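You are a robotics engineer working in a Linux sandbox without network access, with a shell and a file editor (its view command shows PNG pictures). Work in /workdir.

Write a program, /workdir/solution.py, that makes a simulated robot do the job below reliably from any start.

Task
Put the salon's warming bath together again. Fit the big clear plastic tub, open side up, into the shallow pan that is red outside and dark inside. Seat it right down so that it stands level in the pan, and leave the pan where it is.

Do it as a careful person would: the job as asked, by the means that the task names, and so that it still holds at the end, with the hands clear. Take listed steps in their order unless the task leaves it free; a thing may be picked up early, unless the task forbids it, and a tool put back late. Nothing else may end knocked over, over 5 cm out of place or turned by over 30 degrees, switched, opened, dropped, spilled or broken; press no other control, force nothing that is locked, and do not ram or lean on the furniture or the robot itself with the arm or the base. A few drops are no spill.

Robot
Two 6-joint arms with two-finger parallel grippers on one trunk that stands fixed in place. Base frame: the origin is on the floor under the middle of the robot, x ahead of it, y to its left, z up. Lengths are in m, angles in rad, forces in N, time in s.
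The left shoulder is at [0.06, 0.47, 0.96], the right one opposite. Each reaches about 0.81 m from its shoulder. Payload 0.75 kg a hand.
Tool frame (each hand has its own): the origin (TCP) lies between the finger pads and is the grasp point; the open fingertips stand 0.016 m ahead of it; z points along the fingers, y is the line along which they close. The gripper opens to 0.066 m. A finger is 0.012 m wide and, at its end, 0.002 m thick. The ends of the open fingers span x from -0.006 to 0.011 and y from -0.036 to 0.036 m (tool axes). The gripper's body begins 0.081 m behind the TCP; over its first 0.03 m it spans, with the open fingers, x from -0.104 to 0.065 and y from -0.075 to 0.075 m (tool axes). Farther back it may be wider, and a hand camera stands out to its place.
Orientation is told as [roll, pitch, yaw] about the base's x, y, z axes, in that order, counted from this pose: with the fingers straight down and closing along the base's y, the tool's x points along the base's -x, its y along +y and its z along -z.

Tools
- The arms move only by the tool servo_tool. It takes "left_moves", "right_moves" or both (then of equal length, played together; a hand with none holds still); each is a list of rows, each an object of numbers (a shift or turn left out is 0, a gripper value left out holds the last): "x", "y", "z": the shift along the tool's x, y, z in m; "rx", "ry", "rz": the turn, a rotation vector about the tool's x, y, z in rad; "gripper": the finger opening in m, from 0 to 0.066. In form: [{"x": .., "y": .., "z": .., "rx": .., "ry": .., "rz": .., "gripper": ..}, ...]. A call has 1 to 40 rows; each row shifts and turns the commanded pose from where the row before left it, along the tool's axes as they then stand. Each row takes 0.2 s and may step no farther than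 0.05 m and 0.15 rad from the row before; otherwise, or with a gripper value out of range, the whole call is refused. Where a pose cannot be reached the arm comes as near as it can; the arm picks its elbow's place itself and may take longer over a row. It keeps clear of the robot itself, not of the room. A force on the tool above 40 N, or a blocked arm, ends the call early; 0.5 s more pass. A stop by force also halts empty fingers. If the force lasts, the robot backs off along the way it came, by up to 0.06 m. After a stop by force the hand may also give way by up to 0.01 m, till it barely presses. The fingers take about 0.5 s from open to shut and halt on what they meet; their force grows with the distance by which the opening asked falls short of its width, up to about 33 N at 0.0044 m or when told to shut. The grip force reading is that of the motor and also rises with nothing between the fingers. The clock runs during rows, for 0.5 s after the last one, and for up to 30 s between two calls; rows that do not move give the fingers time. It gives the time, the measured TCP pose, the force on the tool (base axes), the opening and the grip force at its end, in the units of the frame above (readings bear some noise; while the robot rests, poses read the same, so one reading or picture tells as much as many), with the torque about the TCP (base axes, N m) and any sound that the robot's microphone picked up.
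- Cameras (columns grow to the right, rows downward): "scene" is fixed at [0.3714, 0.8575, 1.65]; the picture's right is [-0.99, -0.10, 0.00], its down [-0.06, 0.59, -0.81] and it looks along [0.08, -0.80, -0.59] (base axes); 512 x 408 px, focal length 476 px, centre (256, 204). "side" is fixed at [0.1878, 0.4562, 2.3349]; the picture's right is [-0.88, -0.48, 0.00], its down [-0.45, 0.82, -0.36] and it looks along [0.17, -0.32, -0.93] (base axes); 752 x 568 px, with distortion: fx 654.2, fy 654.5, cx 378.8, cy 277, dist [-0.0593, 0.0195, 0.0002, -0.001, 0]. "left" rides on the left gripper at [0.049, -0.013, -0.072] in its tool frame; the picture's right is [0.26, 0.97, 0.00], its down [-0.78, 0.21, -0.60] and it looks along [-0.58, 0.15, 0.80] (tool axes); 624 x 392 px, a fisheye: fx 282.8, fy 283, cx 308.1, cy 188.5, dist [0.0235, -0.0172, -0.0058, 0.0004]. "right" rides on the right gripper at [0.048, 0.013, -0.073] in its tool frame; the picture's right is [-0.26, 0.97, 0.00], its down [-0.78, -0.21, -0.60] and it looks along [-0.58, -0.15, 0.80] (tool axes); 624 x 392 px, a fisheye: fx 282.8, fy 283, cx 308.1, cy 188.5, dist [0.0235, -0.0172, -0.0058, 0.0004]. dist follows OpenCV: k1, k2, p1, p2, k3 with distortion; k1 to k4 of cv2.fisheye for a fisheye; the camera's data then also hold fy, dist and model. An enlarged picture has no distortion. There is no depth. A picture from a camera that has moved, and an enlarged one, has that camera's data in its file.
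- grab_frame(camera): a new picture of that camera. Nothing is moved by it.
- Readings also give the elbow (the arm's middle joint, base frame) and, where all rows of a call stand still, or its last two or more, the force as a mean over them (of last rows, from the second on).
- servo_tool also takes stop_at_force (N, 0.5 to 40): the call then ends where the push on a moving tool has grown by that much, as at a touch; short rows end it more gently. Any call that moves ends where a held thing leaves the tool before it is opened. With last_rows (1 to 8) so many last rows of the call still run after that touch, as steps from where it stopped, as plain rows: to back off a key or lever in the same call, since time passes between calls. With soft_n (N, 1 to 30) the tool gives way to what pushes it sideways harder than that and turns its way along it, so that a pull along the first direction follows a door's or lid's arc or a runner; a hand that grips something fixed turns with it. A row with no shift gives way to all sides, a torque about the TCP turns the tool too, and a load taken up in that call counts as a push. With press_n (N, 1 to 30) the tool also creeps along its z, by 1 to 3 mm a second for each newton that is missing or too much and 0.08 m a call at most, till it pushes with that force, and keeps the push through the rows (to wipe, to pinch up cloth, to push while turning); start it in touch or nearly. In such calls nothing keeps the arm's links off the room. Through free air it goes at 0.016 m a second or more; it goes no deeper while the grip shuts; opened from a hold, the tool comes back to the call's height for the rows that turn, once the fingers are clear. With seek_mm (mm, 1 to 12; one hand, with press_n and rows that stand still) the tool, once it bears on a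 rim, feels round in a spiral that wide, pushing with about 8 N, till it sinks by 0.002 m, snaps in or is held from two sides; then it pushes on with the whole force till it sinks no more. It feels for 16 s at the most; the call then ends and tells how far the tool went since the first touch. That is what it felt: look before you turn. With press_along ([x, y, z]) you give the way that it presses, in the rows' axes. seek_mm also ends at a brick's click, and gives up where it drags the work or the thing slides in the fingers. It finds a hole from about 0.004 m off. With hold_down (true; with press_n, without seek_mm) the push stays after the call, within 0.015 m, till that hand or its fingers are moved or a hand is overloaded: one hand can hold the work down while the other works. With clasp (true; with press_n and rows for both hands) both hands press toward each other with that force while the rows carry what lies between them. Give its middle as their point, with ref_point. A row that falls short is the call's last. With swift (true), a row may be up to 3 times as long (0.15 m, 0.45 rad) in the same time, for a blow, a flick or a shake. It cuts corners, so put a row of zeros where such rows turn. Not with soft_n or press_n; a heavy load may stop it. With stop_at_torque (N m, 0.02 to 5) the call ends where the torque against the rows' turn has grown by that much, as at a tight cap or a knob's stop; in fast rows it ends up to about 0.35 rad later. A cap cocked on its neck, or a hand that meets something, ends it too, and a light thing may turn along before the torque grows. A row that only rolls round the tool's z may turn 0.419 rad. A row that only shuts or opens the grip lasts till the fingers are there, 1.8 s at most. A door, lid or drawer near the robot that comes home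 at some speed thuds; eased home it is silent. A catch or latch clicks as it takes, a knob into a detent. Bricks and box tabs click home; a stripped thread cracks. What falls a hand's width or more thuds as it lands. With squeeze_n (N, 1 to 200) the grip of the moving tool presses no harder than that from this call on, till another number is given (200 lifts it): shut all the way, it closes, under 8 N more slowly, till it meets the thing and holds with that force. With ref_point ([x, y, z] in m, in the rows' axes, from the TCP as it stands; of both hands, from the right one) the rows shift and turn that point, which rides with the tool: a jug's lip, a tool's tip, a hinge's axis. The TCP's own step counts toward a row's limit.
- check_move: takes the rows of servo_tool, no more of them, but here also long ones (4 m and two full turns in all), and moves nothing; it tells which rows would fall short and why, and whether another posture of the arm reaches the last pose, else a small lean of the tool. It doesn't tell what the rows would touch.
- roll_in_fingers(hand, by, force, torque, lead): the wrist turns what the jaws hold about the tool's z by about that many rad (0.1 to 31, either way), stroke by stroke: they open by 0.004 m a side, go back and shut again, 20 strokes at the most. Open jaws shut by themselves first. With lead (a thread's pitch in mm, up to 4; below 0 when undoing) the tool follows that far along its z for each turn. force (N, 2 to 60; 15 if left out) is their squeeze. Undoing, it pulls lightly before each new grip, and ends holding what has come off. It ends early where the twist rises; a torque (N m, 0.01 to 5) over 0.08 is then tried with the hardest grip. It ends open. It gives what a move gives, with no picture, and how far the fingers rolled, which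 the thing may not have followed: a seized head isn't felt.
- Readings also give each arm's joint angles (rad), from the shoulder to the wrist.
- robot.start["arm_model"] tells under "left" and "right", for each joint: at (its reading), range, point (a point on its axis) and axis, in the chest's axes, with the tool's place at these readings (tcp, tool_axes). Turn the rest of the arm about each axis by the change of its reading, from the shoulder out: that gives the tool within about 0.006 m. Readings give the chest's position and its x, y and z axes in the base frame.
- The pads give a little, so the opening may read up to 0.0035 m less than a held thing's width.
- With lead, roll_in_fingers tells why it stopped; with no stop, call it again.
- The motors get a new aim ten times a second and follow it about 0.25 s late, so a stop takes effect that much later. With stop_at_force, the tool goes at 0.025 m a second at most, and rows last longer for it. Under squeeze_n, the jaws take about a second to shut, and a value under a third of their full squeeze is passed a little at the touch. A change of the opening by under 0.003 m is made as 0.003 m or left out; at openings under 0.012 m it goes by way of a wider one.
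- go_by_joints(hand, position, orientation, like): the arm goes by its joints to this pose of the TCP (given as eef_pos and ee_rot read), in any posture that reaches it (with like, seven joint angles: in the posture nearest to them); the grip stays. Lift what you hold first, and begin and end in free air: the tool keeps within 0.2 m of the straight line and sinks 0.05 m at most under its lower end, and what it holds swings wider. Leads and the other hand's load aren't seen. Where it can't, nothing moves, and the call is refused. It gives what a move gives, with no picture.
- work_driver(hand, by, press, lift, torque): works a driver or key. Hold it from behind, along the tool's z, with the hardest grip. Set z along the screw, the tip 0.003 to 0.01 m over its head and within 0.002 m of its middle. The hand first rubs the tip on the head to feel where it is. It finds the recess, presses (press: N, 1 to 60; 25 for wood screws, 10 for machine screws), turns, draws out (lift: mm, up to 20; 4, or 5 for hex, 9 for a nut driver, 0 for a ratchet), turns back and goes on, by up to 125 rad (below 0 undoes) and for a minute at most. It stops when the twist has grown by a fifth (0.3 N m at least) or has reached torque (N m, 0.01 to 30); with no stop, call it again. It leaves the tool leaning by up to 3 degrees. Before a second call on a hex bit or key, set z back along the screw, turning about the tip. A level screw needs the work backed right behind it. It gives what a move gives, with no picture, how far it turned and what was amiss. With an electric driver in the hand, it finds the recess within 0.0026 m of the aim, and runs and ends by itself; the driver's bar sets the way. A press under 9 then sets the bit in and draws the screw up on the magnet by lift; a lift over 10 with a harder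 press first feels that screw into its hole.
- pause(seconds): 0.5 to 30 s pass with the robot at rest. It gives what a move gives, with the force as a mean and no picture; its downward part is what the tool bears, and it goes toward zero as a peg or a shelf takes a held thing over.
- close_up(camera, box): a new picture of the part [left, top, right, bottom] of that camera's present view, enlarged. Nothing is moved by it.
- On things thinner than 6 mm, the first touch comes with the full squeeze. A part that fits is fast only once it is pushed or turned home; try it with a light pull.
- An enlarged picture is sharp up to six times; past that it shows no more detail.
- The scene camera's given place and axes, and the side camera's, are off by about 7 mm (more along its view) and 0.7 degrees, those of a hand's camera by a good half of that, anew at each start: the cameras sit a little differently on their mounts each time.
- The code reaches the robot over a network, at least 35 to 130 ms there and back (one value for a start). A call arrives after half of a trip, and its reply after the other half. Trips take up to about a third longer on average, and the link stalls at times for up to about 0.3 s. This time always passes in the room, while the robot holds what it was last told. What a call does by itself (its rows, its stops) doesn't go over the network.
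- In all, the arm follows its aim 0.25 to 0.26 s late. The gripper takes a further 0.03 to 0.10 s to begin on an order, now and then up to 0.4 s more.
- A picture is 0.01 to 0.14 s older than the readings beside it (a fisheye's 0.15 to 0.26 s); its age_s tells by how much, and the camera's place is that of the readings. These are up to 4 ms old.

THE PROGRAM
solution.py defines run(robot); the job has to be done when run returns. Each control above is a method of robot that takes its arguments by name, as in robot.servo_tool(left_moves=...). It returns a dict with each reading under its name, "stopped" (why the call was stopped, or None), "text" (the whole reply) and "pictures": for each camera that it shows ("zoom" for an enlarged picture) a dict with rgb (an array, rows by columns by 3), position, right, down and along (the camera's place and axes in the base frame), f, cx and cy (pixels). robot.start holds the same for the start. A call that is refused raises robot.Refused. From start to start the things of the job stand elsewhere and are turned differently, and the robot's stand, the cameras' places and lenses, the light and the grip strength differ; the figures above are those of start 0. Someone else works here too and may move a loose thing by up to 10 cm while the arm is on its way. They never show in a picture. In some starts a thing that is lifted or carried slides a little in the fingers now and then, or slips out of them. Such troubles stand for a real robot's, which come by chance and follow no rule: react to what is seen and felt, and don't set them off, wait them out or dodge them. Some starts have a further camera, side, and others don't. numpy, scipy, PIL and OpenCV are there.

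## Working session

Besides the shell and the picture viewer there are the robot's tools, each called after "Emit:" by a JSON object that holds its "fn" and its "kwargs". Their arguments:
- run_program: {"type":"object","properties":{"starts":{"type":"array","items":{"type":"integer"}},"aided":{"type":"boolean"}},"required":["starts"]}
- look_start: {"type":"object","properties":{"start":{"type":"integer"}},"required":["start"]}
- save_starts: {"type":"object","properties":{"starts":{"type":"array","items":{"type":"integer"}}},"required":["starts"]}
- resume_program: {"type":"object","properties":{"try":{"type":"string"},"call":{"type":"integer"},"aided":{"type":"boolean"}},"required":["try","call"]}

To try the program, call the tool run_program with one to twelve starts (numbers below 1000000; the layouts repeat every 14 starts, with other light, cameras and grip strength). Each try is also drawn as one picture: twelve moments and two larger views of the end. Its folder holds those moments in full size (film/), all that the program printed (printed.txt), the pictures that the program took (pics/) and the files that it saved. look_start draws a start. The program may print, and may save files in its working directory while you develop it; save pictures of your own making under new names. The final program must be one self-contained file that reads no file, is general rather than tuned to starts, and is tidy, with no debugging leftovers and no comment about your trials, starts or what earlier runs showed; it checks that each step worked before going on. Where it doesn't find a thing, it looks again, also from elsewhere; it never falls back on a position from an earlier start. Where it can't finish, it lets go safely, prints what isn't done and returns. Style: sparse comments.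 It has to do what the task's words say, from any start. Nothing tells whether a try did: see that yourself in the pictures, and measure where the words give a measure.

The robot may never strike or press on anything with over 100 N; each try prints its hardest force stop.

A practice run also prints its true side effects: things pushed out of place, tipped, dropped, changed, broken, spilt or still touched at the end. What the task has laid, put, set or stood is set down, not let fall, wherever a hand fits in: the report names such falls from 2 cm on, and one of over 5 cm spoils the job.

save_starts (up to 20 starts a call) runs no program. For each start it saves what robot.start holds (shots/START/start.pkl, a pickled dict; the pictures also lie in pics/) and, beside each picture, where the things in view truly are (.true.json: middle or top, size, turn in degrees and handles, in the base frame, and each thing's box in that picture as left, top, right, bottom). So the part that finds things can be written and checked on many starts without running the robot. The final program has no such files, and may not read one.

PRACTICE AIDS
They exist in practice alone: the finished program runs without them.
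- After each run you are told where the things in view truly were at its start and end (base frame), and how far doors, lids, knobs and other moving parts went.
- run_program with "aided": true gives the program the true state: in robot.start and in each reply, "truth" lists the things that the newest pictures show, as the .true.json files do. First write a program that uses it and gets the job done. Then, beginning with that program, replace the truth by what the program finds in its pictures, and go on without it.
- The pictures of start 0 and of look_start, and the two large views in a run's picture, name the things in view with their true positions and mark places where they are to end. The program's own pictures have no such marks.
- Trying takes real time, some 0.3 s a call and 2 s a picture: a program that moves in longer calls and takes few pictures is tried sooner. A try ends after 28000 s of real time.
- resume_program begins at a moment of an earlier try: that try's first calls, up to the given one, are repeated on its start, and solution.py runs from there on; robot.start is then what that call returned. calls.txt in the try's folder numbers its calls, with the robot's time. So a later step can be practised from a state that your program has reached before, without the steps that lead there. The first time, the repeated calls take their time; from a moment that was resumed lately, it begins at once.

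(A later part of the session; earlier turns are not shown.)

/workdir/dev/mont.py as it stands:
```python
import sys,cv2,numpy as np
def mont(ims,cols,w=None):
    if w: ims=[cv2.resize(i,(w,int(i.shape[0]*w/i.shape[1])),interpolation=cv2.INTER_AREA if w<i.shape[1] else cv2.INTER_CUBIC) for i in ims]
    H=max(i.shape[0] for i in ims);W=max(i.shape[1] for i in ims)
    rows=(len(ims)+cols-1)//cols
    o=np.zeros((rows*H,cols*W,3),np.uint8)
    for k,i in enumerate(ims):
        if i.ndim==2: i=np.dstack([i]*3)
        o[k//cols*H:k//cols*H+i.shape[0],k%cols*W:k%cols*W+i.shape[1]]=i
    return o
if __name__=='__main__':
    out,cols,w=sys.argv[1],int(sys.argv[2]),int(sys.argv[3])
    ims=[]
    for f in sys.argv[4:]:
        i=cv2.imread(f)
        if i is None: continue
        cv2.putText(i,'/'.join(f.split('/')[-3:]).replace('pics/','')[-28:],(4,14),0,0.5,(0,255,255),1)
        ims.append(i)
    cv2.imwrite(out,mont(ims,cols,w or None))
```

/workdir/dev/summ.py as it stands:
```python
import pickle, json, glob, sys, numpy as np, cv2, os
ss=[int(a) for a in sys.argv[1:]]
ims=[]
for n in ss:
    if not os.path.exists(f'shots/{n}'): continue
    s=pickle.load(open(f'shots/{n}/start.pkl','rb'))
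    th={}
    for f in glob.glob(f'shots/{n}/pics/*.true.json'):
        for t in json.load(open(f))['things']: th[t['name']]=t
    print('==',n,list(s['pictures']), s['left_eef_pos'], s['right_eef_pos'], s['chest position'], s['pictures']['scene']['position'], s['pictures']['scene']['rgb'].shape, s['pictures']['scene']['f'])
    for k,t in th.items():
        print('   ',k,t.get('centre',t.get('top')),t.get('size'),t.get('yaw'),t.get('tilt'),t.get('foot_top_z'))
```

View /workdir/view/a.png

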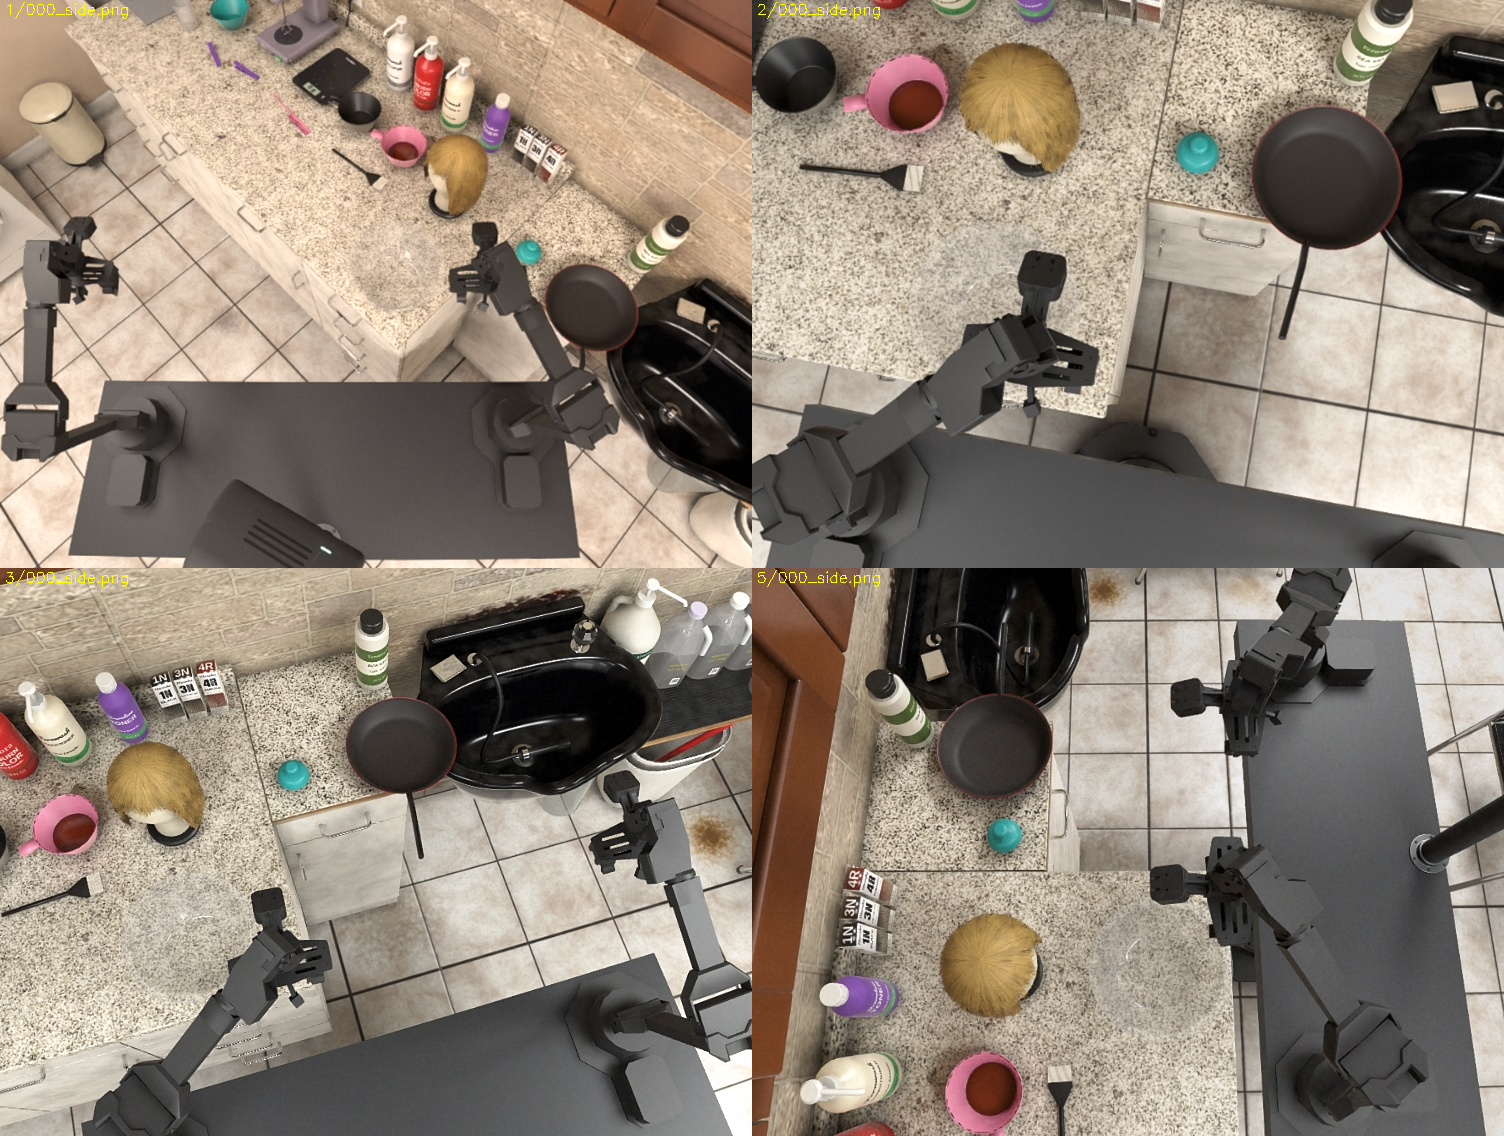

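View /workdir/view/b.png

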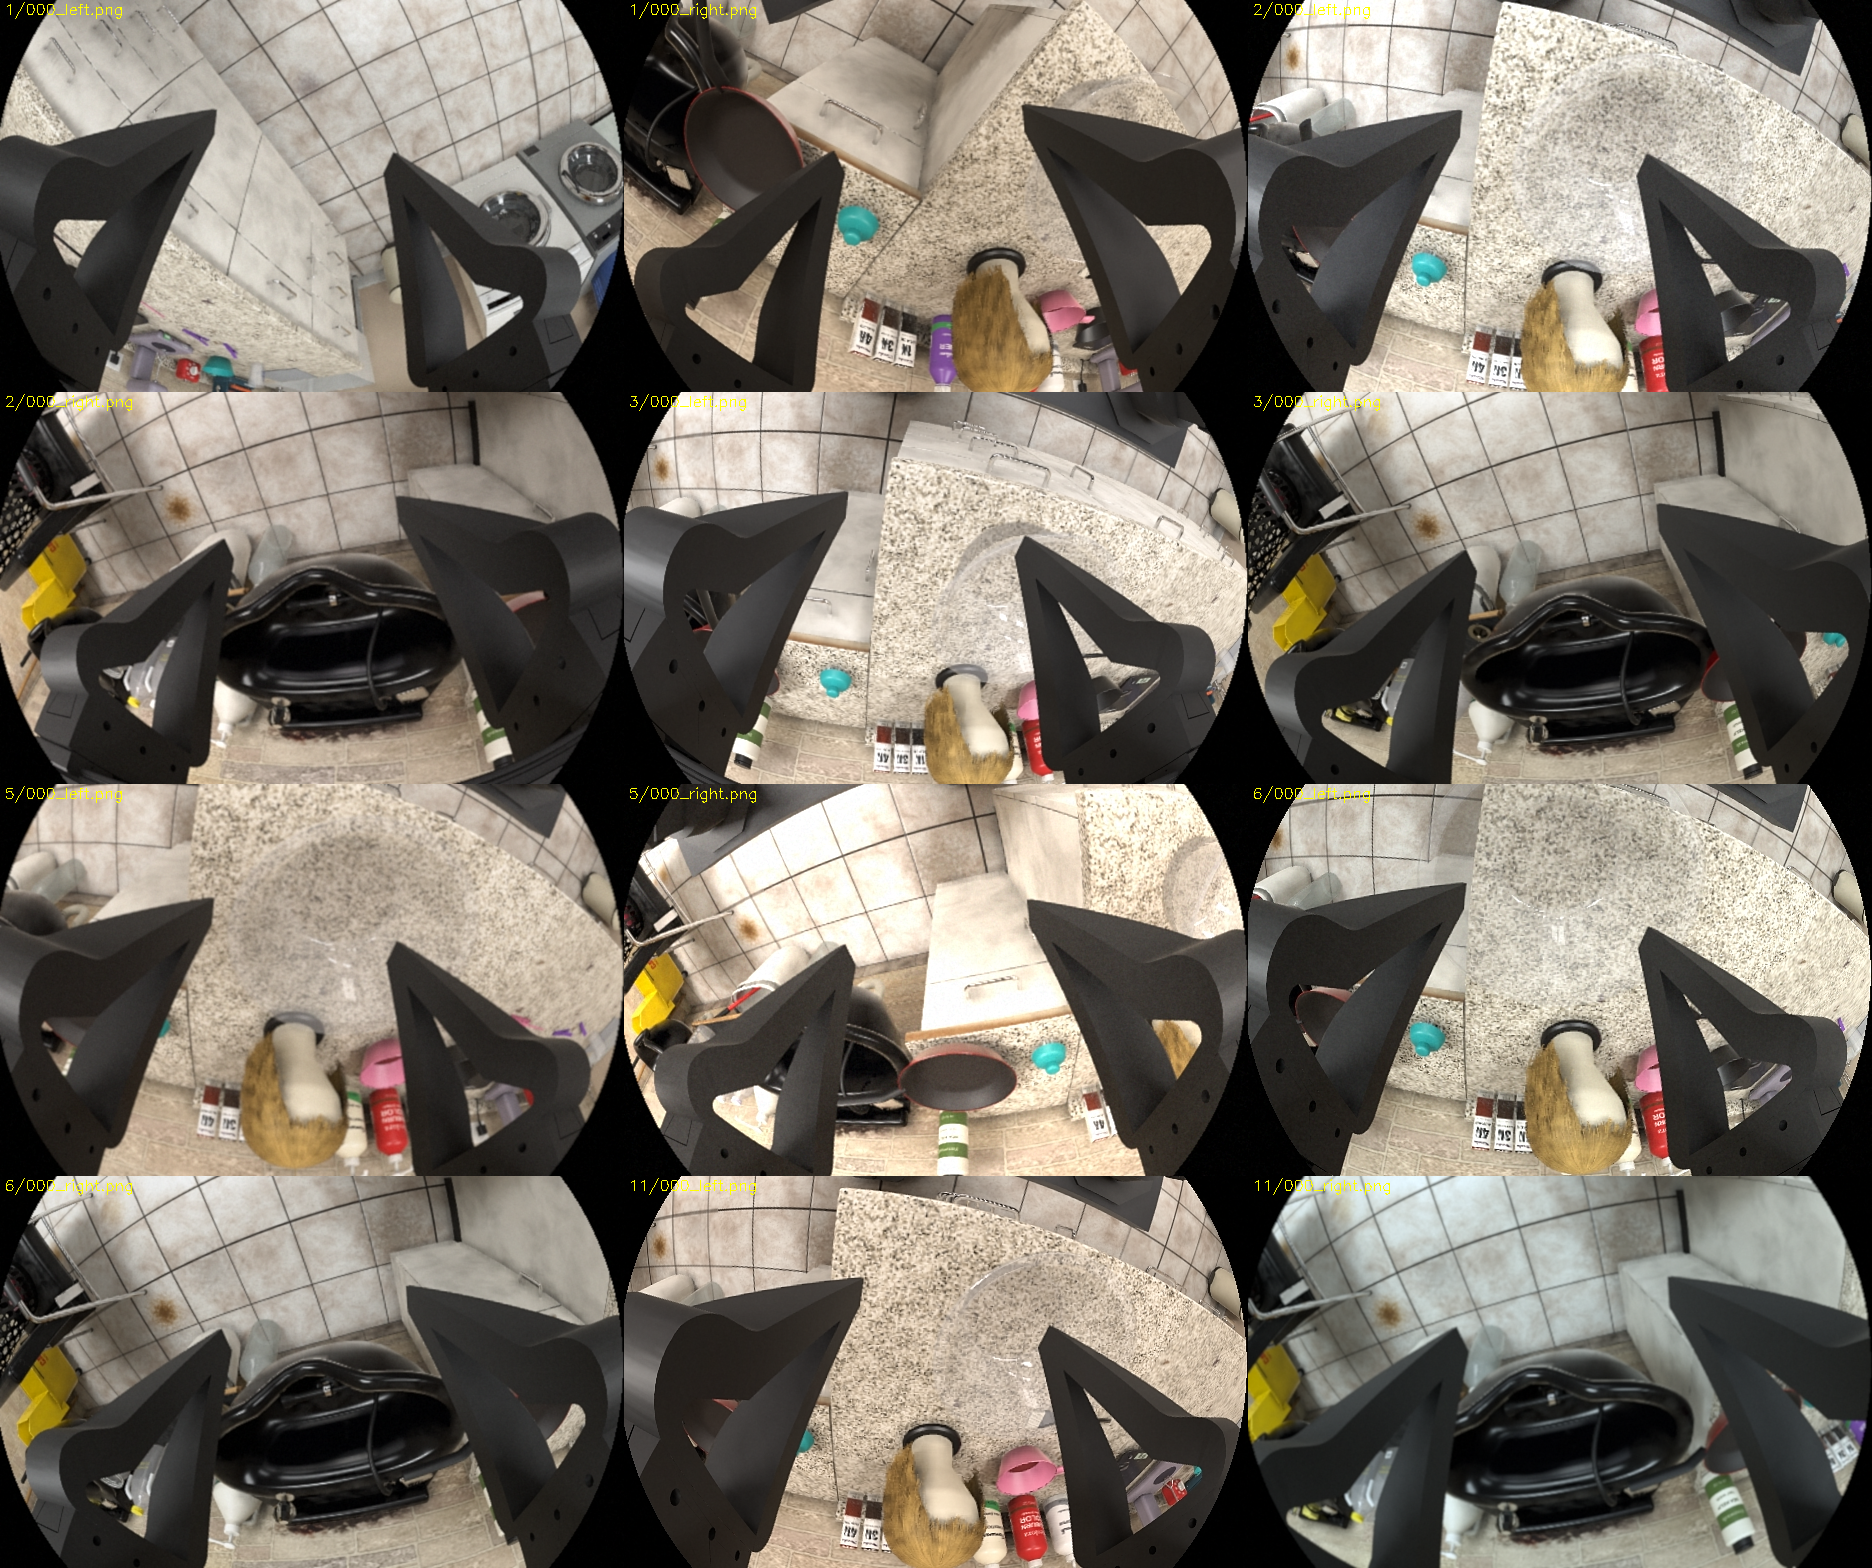

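Emit:
{"fn": "save_starts", "kwargs": {"starts": [14,15,16,17,18,19,20,21,22,23,24,25,26,27,28,29,32,43]}}

```text
shots/14: start.pkl, pics/000_scene.true.json, pics/000_right.true.json, pics/000_left.true.json, pics/000_side.true.json
shots/15: start.pkl, pics/000_scene.true.json, pics/000_right.true.json, pics/000_left.true.json, pics/000_side.true.json
shots/16: start.pkl, pics/000_scene.true.json, pics/000_right.true.json, pics/000_left.true.json, pics/000_side.true.json
shots/17: start.pkl, pics/000_scene.true.json, pics/000_right.true.json, pics/000_left.true.json, pics/000_side.true.json
shots/18: start.pkl, pics/000_scene.true.json, pics/000_right.true.json, pics/000_left.true.json, pics/000_side.true.json
shots/19: start.pkl, pics/000_scene.true.json, pics/000_right.true.json, pics/000_left.true.json, pics/000_side.true.json
shots/20: start.pkl, pics/000_scene.true.json, pics/000_right.true.json, pics/000_left.true.json, pics/000_side.true.json
shots/21: start.pkl, pics/000_scene.true.json, pics/000_right.true.json, pics/000_left.true.json, pics/000_side.true.json
shots/22: start.pkl, pics/000_scene.true.json, pics/000_right.true.json, pics/000_left.true.json, pics/000_side.true.json
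shots/23: start.pkl, pics/000_scene.true.json, pics/000_right.true.json, pics/000_left.true.json, pics/000_side.true.json
shots/24: start.pkl, pics/000_scene.true.json, pics/000_right.true.json, pics/000_left.true.json, pics/000_side.true.json
shots/25: start.pkl, pics/000_scene.true.json, pics/000_right.true.json, pics/000_left.true.json, pics/000_side.true.json
shots/26: start.pkl, pics/000_scene.true.json, pics/000_right.true.json, pics/000_left.true.json, pics/000_side.true.json
shots/27: start.pkl, pics/000_scene.true.json, pics/000_right.true.json, pics/000_left.true.json, pics/000_side.true.json
shots/28: start.pkl, pics/000_scene.true.json, pics/000_right.true.json, pics/000_left.true.json, pics/000_side.true.json
shots/29: start.pkl, pics/000_scene.true.json, pics/000_right.true.json, pics/000_left.true.json, pics/000_side.true.json
shots/32: start.pkl, pics/000_scene.true.json, pics/000_right.true.json, pics/000_left.true.json, pics/000_side.true.json
shots/43: start.pkl, pics/000_scene.true.json, pics/000_right.true.json, pics/000_left.true.json, pics/000_side.true.json
```

```bash
cd /workdir; python3 dev/summ.py $(seq 14 29) 32 43 | grep -v -e wig -e drawer -e brush; python3 dev/mont.py view/a.png 3 0 shots/{15,18,29,32,43,26}/pics/000_scene.png
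```

```text
== 14 ['scene', 'right', 'left', 'side'] [0.2681, 0.1134, 1.1686] [0.2685, -0.1094, 1.1693] [-0.0001, 0.0, 0.96] [0.3456 0.6223 1.888 ] (408, 512, 3) 396.7
    clear plastic tub [0.381, 0.288, 0.966] [0.248, 0.242, 0.123] -1.0 0 [0.905, 1.028]
    red pan [0.725, -0.21, 0.909] [0.145, 0.145] -92.0 None None
== 15 ['scene', 'right', 'left', 'side'] [0.3003, 0.4698, 1.1681] [0.3025, -0.3424, 1.1723] [-0.0001, 0.0, 0.9602] [-0.3868 -0.6734  1.8152] (408, 512, 3) 421.6
    clear plastic tub [0.43, -0.171, 0.966] [0.248, 0.242, 0.123] 43.0 0 [0.905, 1.028]
    red pan [0.273, -0.654, 0.944] [0.397, 0.236, 0.079] 160.0 0 [0.905, 0.984]
== 16 ['scene', 'right', 'left', 'side'] [0.2973, 0.1939, 1.1709] [0.3003, -0.4702, 1.1581] [0.0002, -0.0001, 0.9601] [-0.4914  0.7546  2.3197] (408, 512, 3) 560.5
    clear plastic tub [0.381, 0.283, 0.966] [0.248, 0.242, 0.123] -115.0 0 [0.905, 1.028]
    red pan [0.689, -0.18, 0.909] [0.145, 0.145] 172.0 None None
== 17 ['scene', 'right', 'left', 'side'] [0.2604, 0.1285, 1.1708] [0.3004, -0.47, 1.1583] [0.0, -0.0002, 0.9601] [0.5214 0.9526 1.955 ] (408, 512, 3) 560.5
    clear plastic tub [0.424, 0.296, 0.966] [0.248, 0.242, 0.123] 2.0 0 [0.905, 1.028]
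    red pan [0.744, -0.213, 0.909] [0.145, 0.145] 171.0 None None
== 18 ['scene', 'right', 'left', 'side'] [0.2791, 0.2172, 1.1705] [0.3, -0.4698, 1.167] [0.0002, 0.0002, 0.9602] [ 0.1901 -0.6122  1.8131] (408, 512, 3) 510.2
    clear plastic tub [0.367, 0.366, 0.966] [0.248, 0.242, 0.123] 92.0 0 [0.905, 1.028]
    red pan [0.725, -0.16, 0.909] [0.145, 0.145] -92.0 None None
== 19 ['scene', 'right', 'left', 'side'] [0.2635, 0.1219, 1.1698] [0.2788, -0.0849, 1.1682] [0.0, 0.0, 0.96] [0.6074 0.8782 1.5926] (408, 512, 3) 560.5
    clear plastic tub [0.392, 0.251, 0.966] [0.248, 0.242, 0.123] 162.0 0 [0.905, 1.028]
    red pan [0.725, -0.21, 0.909] [0.145, 0.145] -92.0 None None
== 20 ['scene', 'right', 'left', 'side'] [0.2648, 0.1194, 1.1699] [0.2616, -0.1266, 1.1693] [-0.0001, -0.0003, 0.9599] [0.138  1.2326 2.2625] (408, 512, 3) 560.5
    clear plastic tub [0.349, 0.2, 0.966] [0.248, 0.242, 0.123] 179.0 0 [0.905, 1.028]
    red pan [0.725, -0.16, 0.909] [0.145, 0.145] -92.0 None None
== 21 ['scene', 'right', 'left', 'side'] [0.254, 0.1389, 1.1691] [0.3006, -0.4705, 1.1583] [-0.0001, 0.0001, 0.9599] [0.257  1.0991 1.8232] (408, 512, 3) 560.5
    clear plastic tub [0.37, 0.327, 0.966] [0.248, 0.242, 0.123] -101.0 0 [0.905, 1.028]
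    red pan [0.725, -0.16, 0.909] [0.145, 0.145] -92.0 None None
== 22 ['scene', 'right', 'left', 'side'] [0.3072, 0.1765, 1.1696] [0.3005, -0.4696, 1.1585] [0.0001, 0.0001, 0.96] [ 0.3838 -0.7332  1.7501] (408, 512, 3) 560.5
    clear plastic tub [0.39, 0.297, 0.966] [0.248, 0.242, 0.123] 160.0 0 [0.905, 1.028]
    red pan [0.725, -0.16, 0.909] [0.145, 0.145] -92.0 None None
== 23 ['scene', 'right', 'left', 'side'] [0.2644, 0.1202, 1.1692] [0.3007, -0.47, 1.1582] [-0.0001, -0.0001, 0.9601] [0.3224 0.5677 1.8487] (408, 512, 3) 365.4
    clear plastic tub [0.37, 0.284, 0.966] [0.248, 0.242, 0.123] 170.0 0 [0.905, 1.028]
    red pan [0.725, -0.16, 0.909] [0.145, 0.145] -92.0 None None
== 24 ['scene', 'right', 'left', 'side'] [0.304, 0.1832, 1.1696] [0.3003, -0.4694, 1.1582] [0.0001, 0.0, 0.96] [0.1188 0.5705 1.8083] (408, 512, 3) 346.1
    clear plastic tub [0.381, 0.288, 0.966] [0.248, 0.242, 0.123] -66.0 0 [0.905, 1.028]
    red pan [0.725, -0.16, 0.909] [0.145, 0.145] -92.0 None None
== 25 ['scene', 'right', 'left', 'side'] [0.2895, 0.2056, 1.1701] [0.3007, -0.4702, 1.1585] [0.0, -0.0, 0.9601] [0.445  1.5151 2.0039] (408, 512, 3) 560.5
    clear plastic tub [0.381, 0.366, 0.966] [0.248, 0.242, 0.123] -78.0 0 [0.905, 1.028]
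    red pan [0.725, -0.16, 0.909] [0.145, 0.145] -92.0 None None
== 26 ['scene', 'right', 'left', 'side'] [0.2692, 0.1092, 1.1686] [0.2612, -0.1265, 1.1692] [0.0, 0.0, 0.9601] [0.1947 0.7715 1.6976] (408, 512, 3) 417.1
    clear plastic tub [0.381, 0.257, 0.966] [0.248, 0.242, 0.123] 102.0 0 [0.905, 1.028]
    red pan [0.725, -0.26, 0.909] [0.145, 0.145] -92.0 None None
== 27 ['scene', 'right', 'left', 'side'] [0.3054, 0.1804, 1.1706] [0.3003, -0.4705, 1.1587] [0.0, -0.0001, 0.9598] [ 0.5099 -0.8425  1.5736] (408, 512, 3) 560.5
    clear plastic tub [0.392, 0.311, 0.966] [0.248, 0.242, 0.123] 101.0 0 [0.905, 1.028]
    red pan [0.699, -0.173, 0.909] [0.145, 0.145] -92.0 None None
== 28 ['scene', 'right', 'left', 'side'] [0.3001, 0.1905, 1.1692] [0.2713, -0.1029, 1.1685] [0.0001, 0.0001, 0.96] [0.376  0.8369 1.68  ] (408, 512, 3) 483.5
    clear plastic tub [0.381, 0.288, 0.966] [0.248, 0.242, 0.123] -1.0 0 [0.905, 1.028]
    red pan [0.725, -0.21, 0.909] [0.145, 0.145] -92.0 None None
== 29 ['scene', 'right', 'left', 'side'] [0.3003, 0.4699, 1.1675] [0.2898, -0.3013, 1.1718] [0.0, -0.0001, 0.96] [0.9692 0.4314 1.7948] (408, 512, 3) 414.3
    clear plastic tub [0.43, -0.171, 0.966] [0.248, 0.242, 0.123] 43.0 0 [0.905, 1.028]
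    red pan [0.273, -0.654, 0.944] [0.397, 0.236, 0.079] 160.0 0 [0.905, 0.984]
== 32 ['scene', 'right', 'left', 'side'] [0.2532, 0.1409, 1.1701] [0.3003, -0.4696, 1.1668] [0.0002, -0.0, 0.96] [0.3017 0.7058 1.8029] (408, 512, 3) 355.2
    clear plastic tub [0.363, 0.374, 0.966] [0.248, 0.242, 0.123] 85.0 0 [0.905, 1.028]
    red pan [0.725, -0.16, 0.909] [0.145, 0.145] -92.0 None None
== 43 ['scene', 'right', 'left', 'side'] [0.3003, 0.4698, 1.1678] [0.2842, -0.3065, 1.1722] [-0.0, 0.0001, 0.9601] [0.8718 0.179  2.0198] (408, 512, 3) 380.2
    clear plastic tub [0.43, -0.171, 0.966] [0.248, 0.242, 0.123] 43.0 0 [0.905, 1.028]
    red pan [0.274, -0.654, 0.944] [0.397, 0.236, 0.079] 160.0 0 [0.905, 0.984]
```

View /workdir/view/a.png

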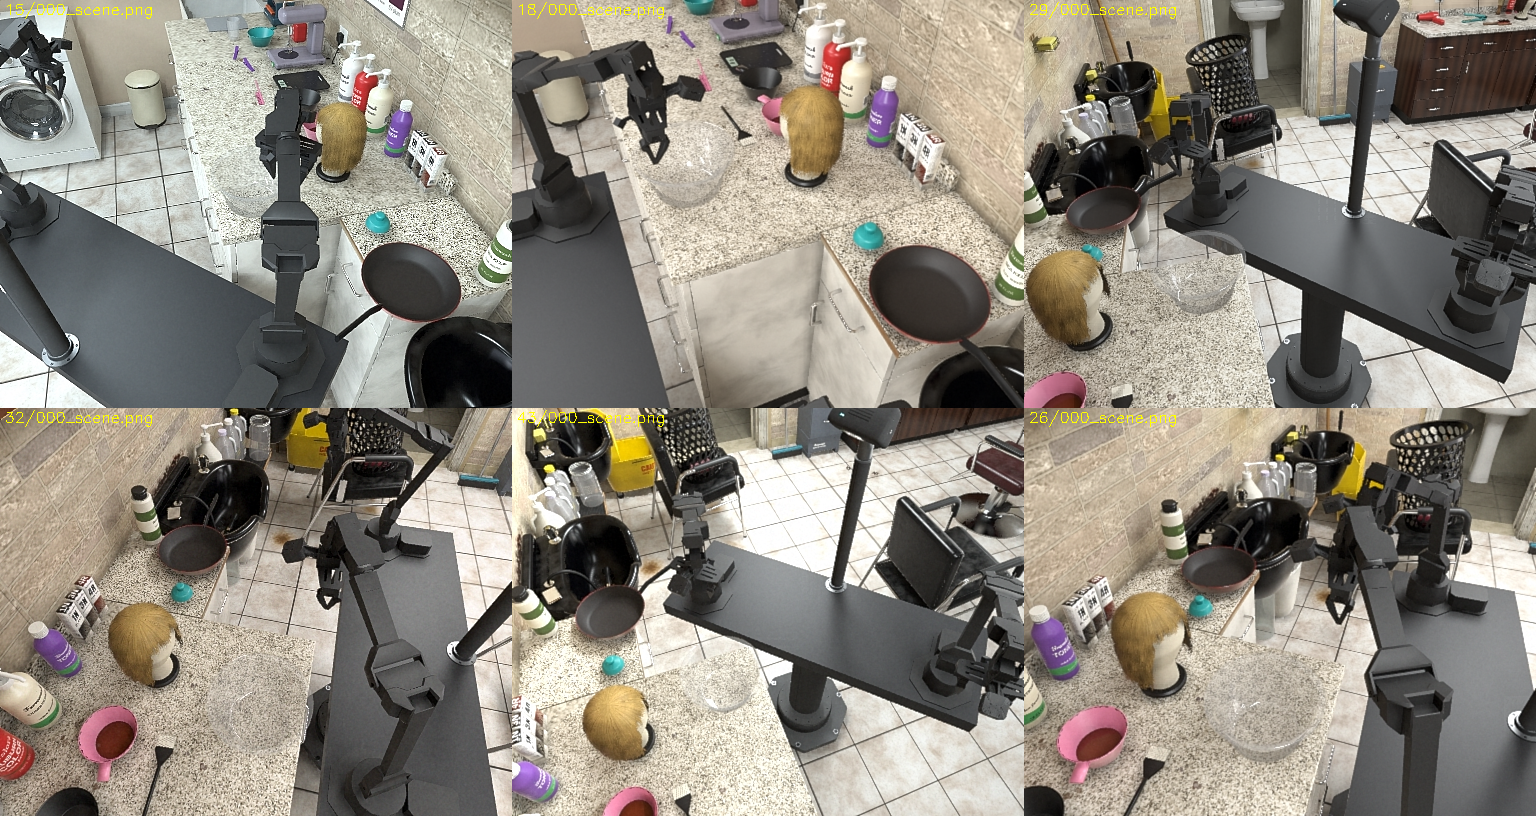

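```bash
cd /workdir; cat > dev/base.py <<'E'
import numpy as np, cv2, pickle
from scipy.spatial.transform import Rotation as Rot
R0=np.diag([-1.,1,-1])
def rot_of(rpy): return Rot.from_euler('xyz',rpy).as_matrix()@R0
def rpy_of(R): return Rot.from_matrix(R@R0).as_euler('xyz')
def unit(v):
    v=np.asarray(v,float); return v/np.linalg.norm(v)
def project(c,P):
    P=np.asarray(P,float)-c['position']
    x,y,z=P@c['right'],P@c['down'],P@c['along']
    m=c.get('model'); fy=c.get('fy',c['f'])
    if m=='fisheye':
        r=np.hypot(x,y)+1e-12; t=np.arctan2(r,z); k=c['dist']; t2=t*t
        s=t*(1+t2*(k[0]+t2*(k[1]+t2*(k[2]+t2*k[3]))))/r
        a,b=x*s,y*s
    else:
        a,b=x/z,y/z
        if m=='radial':
            k1,k2,p1,p2,k3=c['dist']; r2=a*a+b*b; s=1+r2*(k1+r2*(k2+r2*k3))
            a,b=a*s+2*p1*a*b+p2*(r2+2*a*a),b*s+p1*(r2+2*b*b)+2*p2*a*b
    return np.stack([c['cx']+c['f']*a,c['cy']+fy*b],-1)
def rows_between(p0,Ra,p1,Rb,step=0.04,turn=0.12,n=None):
    rv=Rot.from_matrix(Ra.T@Rb).as_rotvec()
    n=n or max(1,int(np.ceil(max(np.linalg.norm(p1-p0)/step,np.linalg.norm(rv)/turn))))
    out=[];R=Ra;d=Rot.from_rotvec(rv/n).as_matrix()
    for i in range(n):
        s=R.T@(p1-p0)/n
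        out.append(dict(zip(('x','y','z','rx','ry','rz'),map(float,[*s,*(rv/n)]))));R=R@d
    return out
LOG=[]
class Arm:
    def __init__(s,robot,name):
        s.r,s.n=robot,name; s.upd(robot.start); s.cp,s.cR=s.p.copy(),s.R.copy()
    def upd(s,o):
        s.o=o; s.p=np.array(o[s.n+'_eef_pos']); s.R=rot_of(o[s.n+'_ee_rot']); s.q=np.array(o[s.n+'_joint angles'])
    def rows(s,rows,**k):
        for i in range(0,len(rows),40):
            o=s.r.servo_tool(**{s.n+'_moves':rows[i:i+40]},**k); s.upd(o)
            if o['stopped']: break
        return o
    def go(s,p,R=None,step=0.04,**k):
        R=s.cR if R is None else R; p=np.array(p,float)
        o=s.rows(rows_between(s.cp,s.cR,p,R,step),**k); s.cp,s.cR=p,R
        if o['stopped']: s.cp,s.cR=s.p.copy(),s.R.copy()
        print(s.n,'go',p.round(3),'err',((s.p-p)*1000).round(1),np.degrees(Rot.from_matrix(s.R@R.T).as_rotvec()).round(1),'F',o[s.n+'_wrist_force'],'q',s.q.round(2),o['stopped'],'t',o['time'])
        return o
def keep(o,tag):
    LOG.append((tag,{k:v for k,v in o.items()}))
def dump(name='log.pkl'):
    pickle.dump(LOG,open(name,'wb'))
def truth(o,name):
    for t in o.get('truth',[]):
        if t['name']==name: return t
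def box_around(c,P,pad=4):
    u=project(c,P); h,w=c['rgb'].shape[:2]
    return [int(max(0,u[:,0].min()-pad)),int(max(0,u[:,1].min()-pad)),int(min(w,u[:,0].max()+pad)),int(min(h,u[:,1].max()+pad))]
def ring(c,r,z,n=64):
    a=np.linspace(0,2*np.pi,n,endpoint=False)
    return np.stack([c[0]+r*np.cos(a),c[1]+r*np.sin(a),np.full(n,z)],1)
def grasp_R(inward,tilt,sign):
    inward=unit([inward[0],inward[1],0])
    z=np.sin(tilt)*inward+np.cos(tilt)*np.array([0,0,-1.])
    y=sign*(np.cos(tilt)*inward+np.sin(tilt)*np.array([0,0,1.]))
    return np.stack([np.cross(y,z),y,z],1)
E
cat > dev/e1.py <<'E'
def run(robot):
    s=robot.start
    print(s['truth'])
    tub=np.array(truth(s,'clear plastic tub')['centre']); pan=np.array(truth(s,'red pan')['top'])
    keep(s,'start')
    L=Arm(robot,'left')
    o=L.rows([{}]); print(o['text']); print(o.keys(), o['pictures'].keys())
    for i in range(3):
        o=L.rows([{}]); print(L.p)
    L.go([0.25,0.55,1.25])
    for cam in ('scene','side'):
        c=s['pictures'][cam]
        for nm,P in (('tub',np.vstack([ring(tub,.15,1.03),ring(tub,.1,.905)])),('pan',np.vstack([ring(pan,.14,.96),ring(pan,.1,.905)]))):
            b=box_around(c,P); o=robot.close_up(camera=cam,box=b); keep(o,cam+nm)
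            print(b,{k:(v.shape if k=='rgb' else v) for k,v in o['pictures']['zoom'].items()}); print(o['text'])
    L.go([0.30,0.32,1.25])
    keep(robot.grab_frame(camera='left'),'above')
    o=robot.close_up(camera='left',box=[200,0,480,300]); keep(o,'abovez'); print({k:(v.shape if k=='rgb' else v) for k,v in o['pictures']['zoom'].items()})
    inward=unit(np.r_[tub[:2]-[0.06,0.47],0])
    R=grasp_R(inward,0.3,1)
    g=tub-inward*0.118; g[2]=1.01
    L.go(g-0.12*R[:,2],R)
    keep(robot.grab_frame(camera='left'),'pre1')
    L.go(g-0.05*R[:,2],R)
    keep(robot.grab_frame(camera='left'),'pre2')
    L.go(g,R,step=0.01)
    keep(robot.grab_frame(camera='left'),'at')
    o=L.rows([{'gripper':0.0},{},{}]); print(o['text'])
    keep(robot.grab_frame(camera='left'),'shut'); print(truth(robot.grab_frame(camera='scene'),'clear plastic tub'))
    L.go(g+[0,0,0.05],R,step=0.01)
    print(robot.pause(seconds=1)['text'])
    keep(robot.grab_frame(camera='left'),'up'); o=robot.grab_frame(camera='scene'); keep(o,'upscene'); print(truth(o,'clear plastic tub'))
    L.go(g+[-0.1,-0.25,0.1],R,step=0.02)
    keep(robot.grab_frame(camera='left'),'up2'); o=robot.grab_frame(camera='scene'); keep(o,'upscene2'); t=truth(o,'clear plastic tub'); print(t)
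    b=t['box']; keep(robot.close_up(camera='scene',box=[b[0]-10,b[1]-10,b[2]+10,b[3]+10]),'upzoom')
    L.go(g+[0,0,0.03],R,step=0.02)
    L.go(g,R,step=0.005)
    L.rows([{'gripper':0.066},{},{}])
    L.go(g-0.12*R[:,2],R,step=0.02)
    dump()
E
cat dev/base.py dev/e1.py > solution.py
```

```text
(no output)
```

Emit:
{"fn": "run_program", "kwargs": {"starts": [0], "aided": true}}

```text
start 0: the program crashed; ended at 24 s after 28 calls; force stops 0; side effects: clear tub is still touched; picture: runs/003_start0/film.png
truly, at the start (base frame, m): clear plastic tub middle [0.381, 0.288, 0.966], turned -1.0 degrees; red pan top [0.725, -0.21, 0.909], turned -92.0 degrees; blonde wig middle [0.673, 0.249, 1.031], turned -105.0 degrees; top perm drawer middle [0.436, 0.262, 0.757], slid to 0.0 (shut 0.0, open 0.352)
truly, at the end (base frame, m): clear plastic tub middle [0.255, 0.032, 1.04], turned -13.0 degrees; red pan top [0.725, -0.21, 0.909], turned -92.0 degrees
truly, parts that move: top perm drawer slides from 0 (shut) to 352 (open) mm: 0 at the start, 0 to 0 on the way, 0 at the end
t_elbow: [-0.0211, 0.5241, 1.2498]
right_eef_pos: [0.2718, -0.1013, 1.169]
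right_ee_rot: [-0.01, 0.007, 0.002]
right_wrist_force: [-1.0, -1.8, -3.2]
right_mean force: [-1.21, -2.12, -1.99]
right_torque: [0.05, -0.1, -0.01]
right_opening: 0.0659
right_grasp_force: 0.0
right_joint angles: [1.049, 0.398, 0.0, 0.628, 0.002, 2.128, 1.047]
right_elbow: [0.145, -0.322, 1.213]
left joints allow a turn about the tool's z of: [1.571, -4.538]
chest position: [-0.0, -0.0001, 0.9599]
chest axes: [[1.0, 0.0, 0.0], [0.0, 1.0, 0.0001], [0.0, -0.0001, 1.0]]
{'name': 'clear plastic tub', 'centre': [0.375, 0.275, 0.972], 'size': [0.248, 0.242, 0.123], 'yaw': -10.0, 'tilt': 5, 'foot_top_z': [0.897, 1.047]}
left go [0.278 0.346 1.06 ] err [ -0.3 -16.7 -19.9] [ 0.   0.4 -0.1] F [-1.1, -0.6, -11.2] q [ 0.59 -0.52  0.    2.15 -0.02  1.22 -1.5 ] None t 18.3
time: 19.9
left_eef_pos: [0.2785, 0.3292, 1.0413]
left_ee_rot: [0.295, -0.003, -2.088]
left_wrist_force: [-1.2, -0.5, -9.1]
left_mean force: [-1.49, -0.76, -10.19]
left_torque: [-0.15, -0.23, 0.01]
left_opening: 0.0055
left_grasp_force: 33.2
left_joint angles: [0.586, -0.522, 0.0, 2.15, -0.019, 1.218, -1.497]
left_elbow: [-0.0211, 0.5241, 1.2498]
right_eef_pos: [0.2718, -0.1013, 1.169]
right_ee_rot: [-0.01, 0.007, 0.002]
right_wrist_force: [0.2, -2.3, -1.8]
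right_mean force: [-1.06, -1.7, -1.61]
right_torque: [0.04, -0.08, -0.05]
right_opening: 0.0659
right_grasp_force: 0.0
right_joint angles: [1.049, 0.398, 0.0, 0.627, 0.002, 2.129, 1.047]
right_elbow: [0.145, -0.321, 1.2131]
chest position: [-0.0, -0.0, 0.9599]
chest axes: [[1.0, 0.0, 0.0], [0.0, 1.0, 0.0], [0.0, 0.0, 1.0]]
{'name': 'clear plastic tub', 'centre': [0.362, 0.277, 0.992], 'size': [0.248, 0.242, 0.123], 'yaw': -12.0, 'tilt': 8, 'foot_top_z': [0.907, 1.077]}
left go [0.178 0.096 1.11 ] err [ -0.4 -14.7 -15. ] [ 0.1 -0.6 -0.1] F [-1.8, 14.5, -11.6] q [ 1.39  0.02  0.    1.46 -0.24  1.47 -0.7 ] None t 23.4
{'name': 'clear plastic tub', 'centre': [0.255, 0.032, 1.04], 'size': [0.248, 0.242, 0.123], 'yaw': -13.0, 'tilt': 11, 'foot_top_z': [0.948, 1.132]}
Traceback (most recent call last):
  File "solution.py", line 99, in run
    b=t['box']; keep(robot.close_up(camera='scene',box=[b[0]-10,b[1]-10,b[2]+10,b[3]+10]),'upzoom')
      ~^^^^^^^
KeyError: 'box'
```

```bash
cd /workdir; ls -la runs/003_start0 runs/003_start0/pics runs/003_start0/film; cat runs/003_start0/calls.txt | cut -c1-150; grep -v -e '^right_' -e '^chest' -e elbow runs/003_start0/printed.txt | cut -c1-420 | head -90
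```

```text
runs/003_start0:
total 1412
drwxr-xr-x 4 agent agent    4096 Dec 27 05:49 .
drwxr-xr-x 3 agent agent    4096 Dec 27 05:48 ..
-rw-r--r-- 1 agent agent     552 Jan  1  1970 calls.txt
drwxr-xr-x 2 agent agent    4096 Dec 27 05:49 film
-rw-r--r-- 1 agent agent 1405322 Jan  1  1970 film.png
drwxr-xr-x 2 agent agent    4096 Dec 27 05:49 pics
-rw-r--r-- 1 agent agent    7028 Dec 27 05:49 printed.txt
-rw-r--r-- 1 agent agent    5084 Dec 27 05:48 solution.py

runs/003_start0/film:
total 3972
drwxr-xr-x 2 agent agent   4096 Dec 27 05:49 .
drwxr-xr-x 4 agent agent   4096 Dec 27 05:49 ..
-rw-r--r-- 1 agent agent 359427 Jan  1  1970 00_0s.png
-rw-r--r-- 1 agent agent 284701 Jan  1  1970 01_5s.png
-rw-r--r-- 1 agent agent 284701 Jan  1  1970 02_5s.png
-rw-r--r-- 1 agent agent 285292 Jan  1  1970 03_12s.png
-rw-r--r-- 1 agent agent 285292 Jan  1  1970 04_12s.png
-rw-r--r-- 1 agent agent 362194 Jan  1  1970 05_17s.png
-rw-r--r-- 1 agent agent 362194 Jan  1  1970 06_17s.png
-rw-r--r-- 1 agent agent 363860 Jan  1  1970 07_20s.png
-rw-r--r-- 1 agent agent 363860 Jan  1  1970 08_20s.png
-rw-r--r-- 1 agent agent 363110 Jan  1  1970 09_24s.png
-rw-r--r-- 1 agent agent 363110 Jan  1  1970 10_24s.png
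-rw-r--r-- 1 agent agent 363110 Jan  1  1970 11_24s.png

runs/003_start0/pics:
total 7520
drwxr-xr-x 2 agent agent   4096 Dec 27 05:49 .
drwxr-xr-x 4 agent agent   4096 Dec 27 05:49 ..
-rw-r--r-- 1 agent agent    274 Jan  1  1970 000_left.json
-rw-r--r-- 1 agent agent 374440 Jan  1  1970 000_left.png
-rw-r--r-- 1 agent agent    277 Jan  1  1970 000_right.json
-rw-r--r-- 1 agent agent 325897 Jan  1  1970 000_right.png
-rw-r--r-- 1 agent agent    197 Jan  1  1970 000_scene.json
-rw-r--r-- 1 agent agent 343510 Jan  1  1970 000_scene.png
-rw-r--r-- 1 agent agent    276 Jan  1  1970 000_side.json
-rw-r--r-- 1 agent agent 669061 Jan  1  1970 000_side.png
-rw-r--r-- 1 agent agent    198 Jan  1  1970 007_zoom.json
-rw-r--r-- 1 agent agent 307070 Jan  1  1970 007_zoom.png
-rw-r--r-- 1 agent agent    198 Jan  1  1970 008_zoom.json
-rw-r--r-- 1 agent agent 262627 Jan  1  1970 008_zoom.png
-rw-r--r-- 1 agent agent    200 Jan  1  1970 009_zoom.json
-rw-r--r-- 1 agent agent 635675 Jan  1  1970 009_zoom.png
-rw-r--r-- 1 agent agent    198 Jan  1  1970 010_zoom.json
-rw-r--r-- 1 agent agent 540535 Jan  1  1970 010_zoom.png
-rw-r--r-- 1 agent agent    275 Jan  1  1970 012_left.json
-rw-r--r-- 1 agent agent 372590 Jan  1  1970 012_left.png
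-rw-r--r-- 1 agent agent    198 Jan  1  1970 013_zoom.json
-rw-r--r-- 1 agent agent 606577 Jan  1  1970 013_zoom.png
-rw-r--r-- 1 agent agent    277 Jan  1  1970 016_left.json
-rw-r--r-- 1 agent agent 359041 Jan  1  1970 016_left.png
-rw-r--r-- 1 agent agent    278 Jan  1  1970 018_left.json
-rw-r--r-- 1 agent agent 363214 Jan  1  1970 018_left.png
-rw-r--r-- 1 agent agent    277 Jan  1  1970 020_left.json
-rw-r--r-- 1 agent agent 360404 Jan  1  1970 020_left.png
-rw-r--r-- 1 agent agent    278 Jan  1  1970 022_left.json
-rw-r--r-- 1 agent agent 345791 Jan  1  1970 022_left.png
-rw-r--r-- 1 agent agent    197 Jan  1  1970 023_scene.json
-rw-r--r-- 1 agent agent 345026 Jan  1  1970 023_scene.png
-rw-r--r-- 1 agent agent    277 Jan  1  1970 026_left.json
-rw-r--r-- 1 agent agent 343310 Jan  1  1970 026_left.png
-rw-r--r-- 1 agent agent    197 Jan  1  1970 027_scene.json
-rw-r--r-- 1 agent agent 345442 Jan  1  1970 027_scene.png
-rw-r--r-- 1 agent agent    278 Jan  1  1970 029_left.json
-rw-r--r-- 1 agent agent 332962 Jan  1  1970 029_left.png
-rw-r--r-- 1 agent agent    196 Jan  1  1970 030_scene.json
-rw-r--r-- 1 agent agent 346313 Jan  1  1970 030_scene.png
1 0.8 s servo_tool
2 1.6 s servo_tool
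3 2.3 s servo_tool
4 3.1 s servo_tool
5 5.5 s servo_tool
6 5.5 s close_up
7 5.6 s close_up
8 5.7 s close_up
9 5.8 s close_up
10 7.5 s servo_tool
11 7.6 s grab_frame
12 7.7 s close_up
13 11.9 s servo_tool
14 11.9 s grab_frame
15 12.9 s servo_tool
16 13.0 s grab_frame
17 14.8 s servo_tool
18 14.8 s grab_frame
19 16.4 s servo_tool
20 16.5 s grab_frame
21 16.6 s grab_frame
22 18.3 s servo_tool
23 19.9 s pause
24 19.9 s grab_frame
25 20.0 s grab_frame
26 23.4 s servo_tool
27 23.5 s grab_frame
28 23.5 s grab_frame
[{'name': 'clear plastic tub', 'centre': [0.381, 0.288, 0.966], 'size': [0.248, 0.242, 0.123], 'yaw': -1.0, 'tilt': 0, 'foot_top_z': [0.905, 1.028]}, {'name': 'red pan', 'top': [0.725, -0.21, 0.909], 'size': [0.145, 0.145], 'yaw': -92.0}, {'name': 'blonde wig', 'centre': [0.673, 0.249, 1.031], 'size': [0.165, 0.159, 0.253], 'yaw': -105.0, 'tilt': 0, 'foot_top_z': [0.905, 1.158]}, {'name': 'top perm drawer', 'centre':
time: 0.8
left_eef_pos: [0.3056, 0.1813, 1.1693]
left_ee_rot: [0.01, 0.007, 0.0]
left_wrist_force: [3.7, -5.5, 5.6]
left_mean force: [2.83, -4.05, 4.77]
left_torque: [0.27, 0.08, 0.05]
left_opening: 0.0659
left_grasp_force: 0.1
left_joint angles: [0.867, 0.164, 0.0, 0.984, -0.002, 2.005, 0.866]
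left joints allow a turn about the tool's z of: [3.84, -2.094]
[0.3056 0.1813 1.1692]
[0.3056 0.1813 1.1692]
[0.3056 0.1813 1.1691]
left go [0.25 0.55 1.25] err [  9.6 -44.1 -16.2] [-1.   0.4 -0.1] F [-3.1, -1.8, -12.4] q [-0.18 -0.33  0.    1.3   0.    2.19 -0.18] None t 5.5
[192, 239, 376, 398] {'position': array([0.3714, 0.8575, 1.65  ]), 'right': array([-0.9948, -0.1021,  0.    ]), 'down': array([-0.0601,  0.5854, -0.8085]), 'along': array([ 0.0825, -0.8043, -0.5885]), 'f': 1222.8, 'cx': 184.2, 'cy': -89.8, 'age_s': 0.037, 'rgb': (408, 512, 3)}
2.57 times; it has an f, cx and cy of its own
[109, 142, 222, 213] {'position': array([0.3714, 0.8575, 1.65  ]), 'right': array([-0.9948, -0.1021,  0.    ]), 'down': array([-0.0601,  0.5854, -0.8085]), 'along': array([ 0.0825, -0.8043, -0.5885]), 'f': 2159.2, 'cx': 666.1, 'cy': 324.1, 'age_s': 0.041, 'rgb': (408, 512, 3)}
4.53 times; it has an f, cx and cy of its own
[255, 326, 413, 484] {'position': array([0.1878, 0.4562, 2.3349]), 'right': array([-0.8777, -0.4792,  0.    ]), 'down': array([-0.4463,  0.8175, -0.364 ]), 'along': array([ 0.1744, -0.3195, -0.9314]), 'f': 2328.3, 'cx': 536.4, 'cy': -174.6, 'age_s': 0.057, 'rgb': (567, 752, 3)}
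3.56 times; it has an f, cx and cy of its own
[254, 108, 377, 215] {'position': array([0.1878, 0.4562, 2.3349]), 'right': array([-0.8777, -0.4792,  0.    ]), 'down': array([-0.4463,  0.8175, -0.364 ]), 'along': array([ 0.1744, -0.3195, -0.9314]), 'f': 3439.4, 'cx': 710.2, 'cy': 893.0, 'age_s': 0.06, 'rgb': (567, 752, 3)}
5.26 times; it has an f, cx and cy of its own
left go [0.3  0.32 1.25] err [ -0.4 -14.2 -12.1] [-0.3 -0.5 -0.1] F [-9.9, 8.8, -19.9] q [ 0.6  -0.04  0.    0.99 -0.    2.2   0.6 ] None t 7.5
{'position': array([0.2502, 0.2924, 1.3093]), 'right': array([-0.2541,  0.9672,  0.0022]), 'down': array([0.7753, 0.2023, 0.5983]), 'along': array([ 0.5782,  0.1537, -0.8012]), 'f': 445.0, 'cx': 229.8, 'cy': 411.8, 'age_s': 0.157, 'rgb': (624, 624, 3)}
left go [0.248 0.364 1.125] err [  1.4 -17.2 -13.8] [-0.4 -0.4  0.1] F [5.5, -6.0, 9.8] q [ 0.6  -0.63  0.    1.99 -0.03  1.48 -1.48] None t 11.9
left go [0.265 0.353 1.058] err [  0.3 -17.2  -8.1] [-1.  -1.2  0.1] F [-0.2, -3.0, 7.6] q [ 0.59 -0.59  0.    2.17 -0.02  1.23 -1.49] None t 12.9
left go [0.278 0.346 1.01 ] err [  0.3 -18.4  -8.2] [-1.  -1.1 -0. ] F [-0.1, -1.7, 8.1] q [ 0.59 -0.52  0.    2.29 -0.02  1.05 -1.49] None t 14.8
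time: 16.4
left_eef_pos: [0.281, 0.3271, 1.0026]
left_ee_rot: [0.339, -0.011, -2.075]
left_wrist_force: [0.8, -1.6, 6.7]
left_mean force: [0.5, -0.92, 6.49]
left_torque: [-0.58, -0.3, 0.14]
left_opening: 0.0082
left_grasp_force: 32.6
left_joint angles: [0.586, -0.52, 0.0, 2.288, -0.021, 1.035, -1.48]
left joints allow a turn about the tool's z of: [1.571, -4.538]
{'name': 'clear plastic tub', 'centre': [0.375, 0.275, 0.972], 'size': [0.248, 0.242, 0.123], 'yaw': -10.0, 'tilt': 5, 'foot_top_z': [0.897, 1.047]}
left go [0.278 0.346 1.06 ] err [ -0.3 -16.7 -19.9] [ 0.   0.4 -0.1] F [-1.1, -0.6, -11.2] q [ 0.59 -0.52  0.    2.15 -0.02  1.22 -1.5 ] None t 18.3
time: 19.9
left_eef_pos: [0.2785, 0.3292, 1.0413]
left_ee_rot: [0.295, -0.003, -2.088]
left_wrist_force: [-1.2, -0.5, -9.1]
left_mean force: [-1.49, -0.76, -10.19]
left_torque: [-0.15, -0.23, 0.01]
left_opening: 0.0055
left_grasp_force: 33.2
left_joint angles: [0.586, -0.522, 0.0, 2.15, -0.019, 1.218, -1.497]
{'name': 'clear plastic tub', 'centre': [0.362, 0.277, 0.992], 'size': [0.248, 0.242, 0.123], 'yaw': -12.0, 'tilt': 8, 'foot_top_z': [0.907, 1.077]}
left go [0.178 0.096 1.11 ] err [ -0.4 -14.7 -15. ] [ 0.1 -0.6 -0.1] F [-1.8, 14.5, -11.6] q [ 1.39  0.02  0.    1.46 -0.24  1.47 -0.7 ] None t 23.4
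{'name': 'clear plastic tub', 'centre': [0.255, 0.032, 1.04], 'size': [0.248, 0.242, 0.123], 'yaw': -13.0, 'tilt': 11, 'foot_top_z': [0.948, 1.132]}
Traceback (most recent call last):
  File "solution.py", line 99, in run
    b=t['box']; keep(robot.close_up(camera='scene',box=[b[0]-10,b[1]-10,b[2]+10,b[3]+10]),'upzoom')
      ~^^^^^^^
KeyError: 'box'
```

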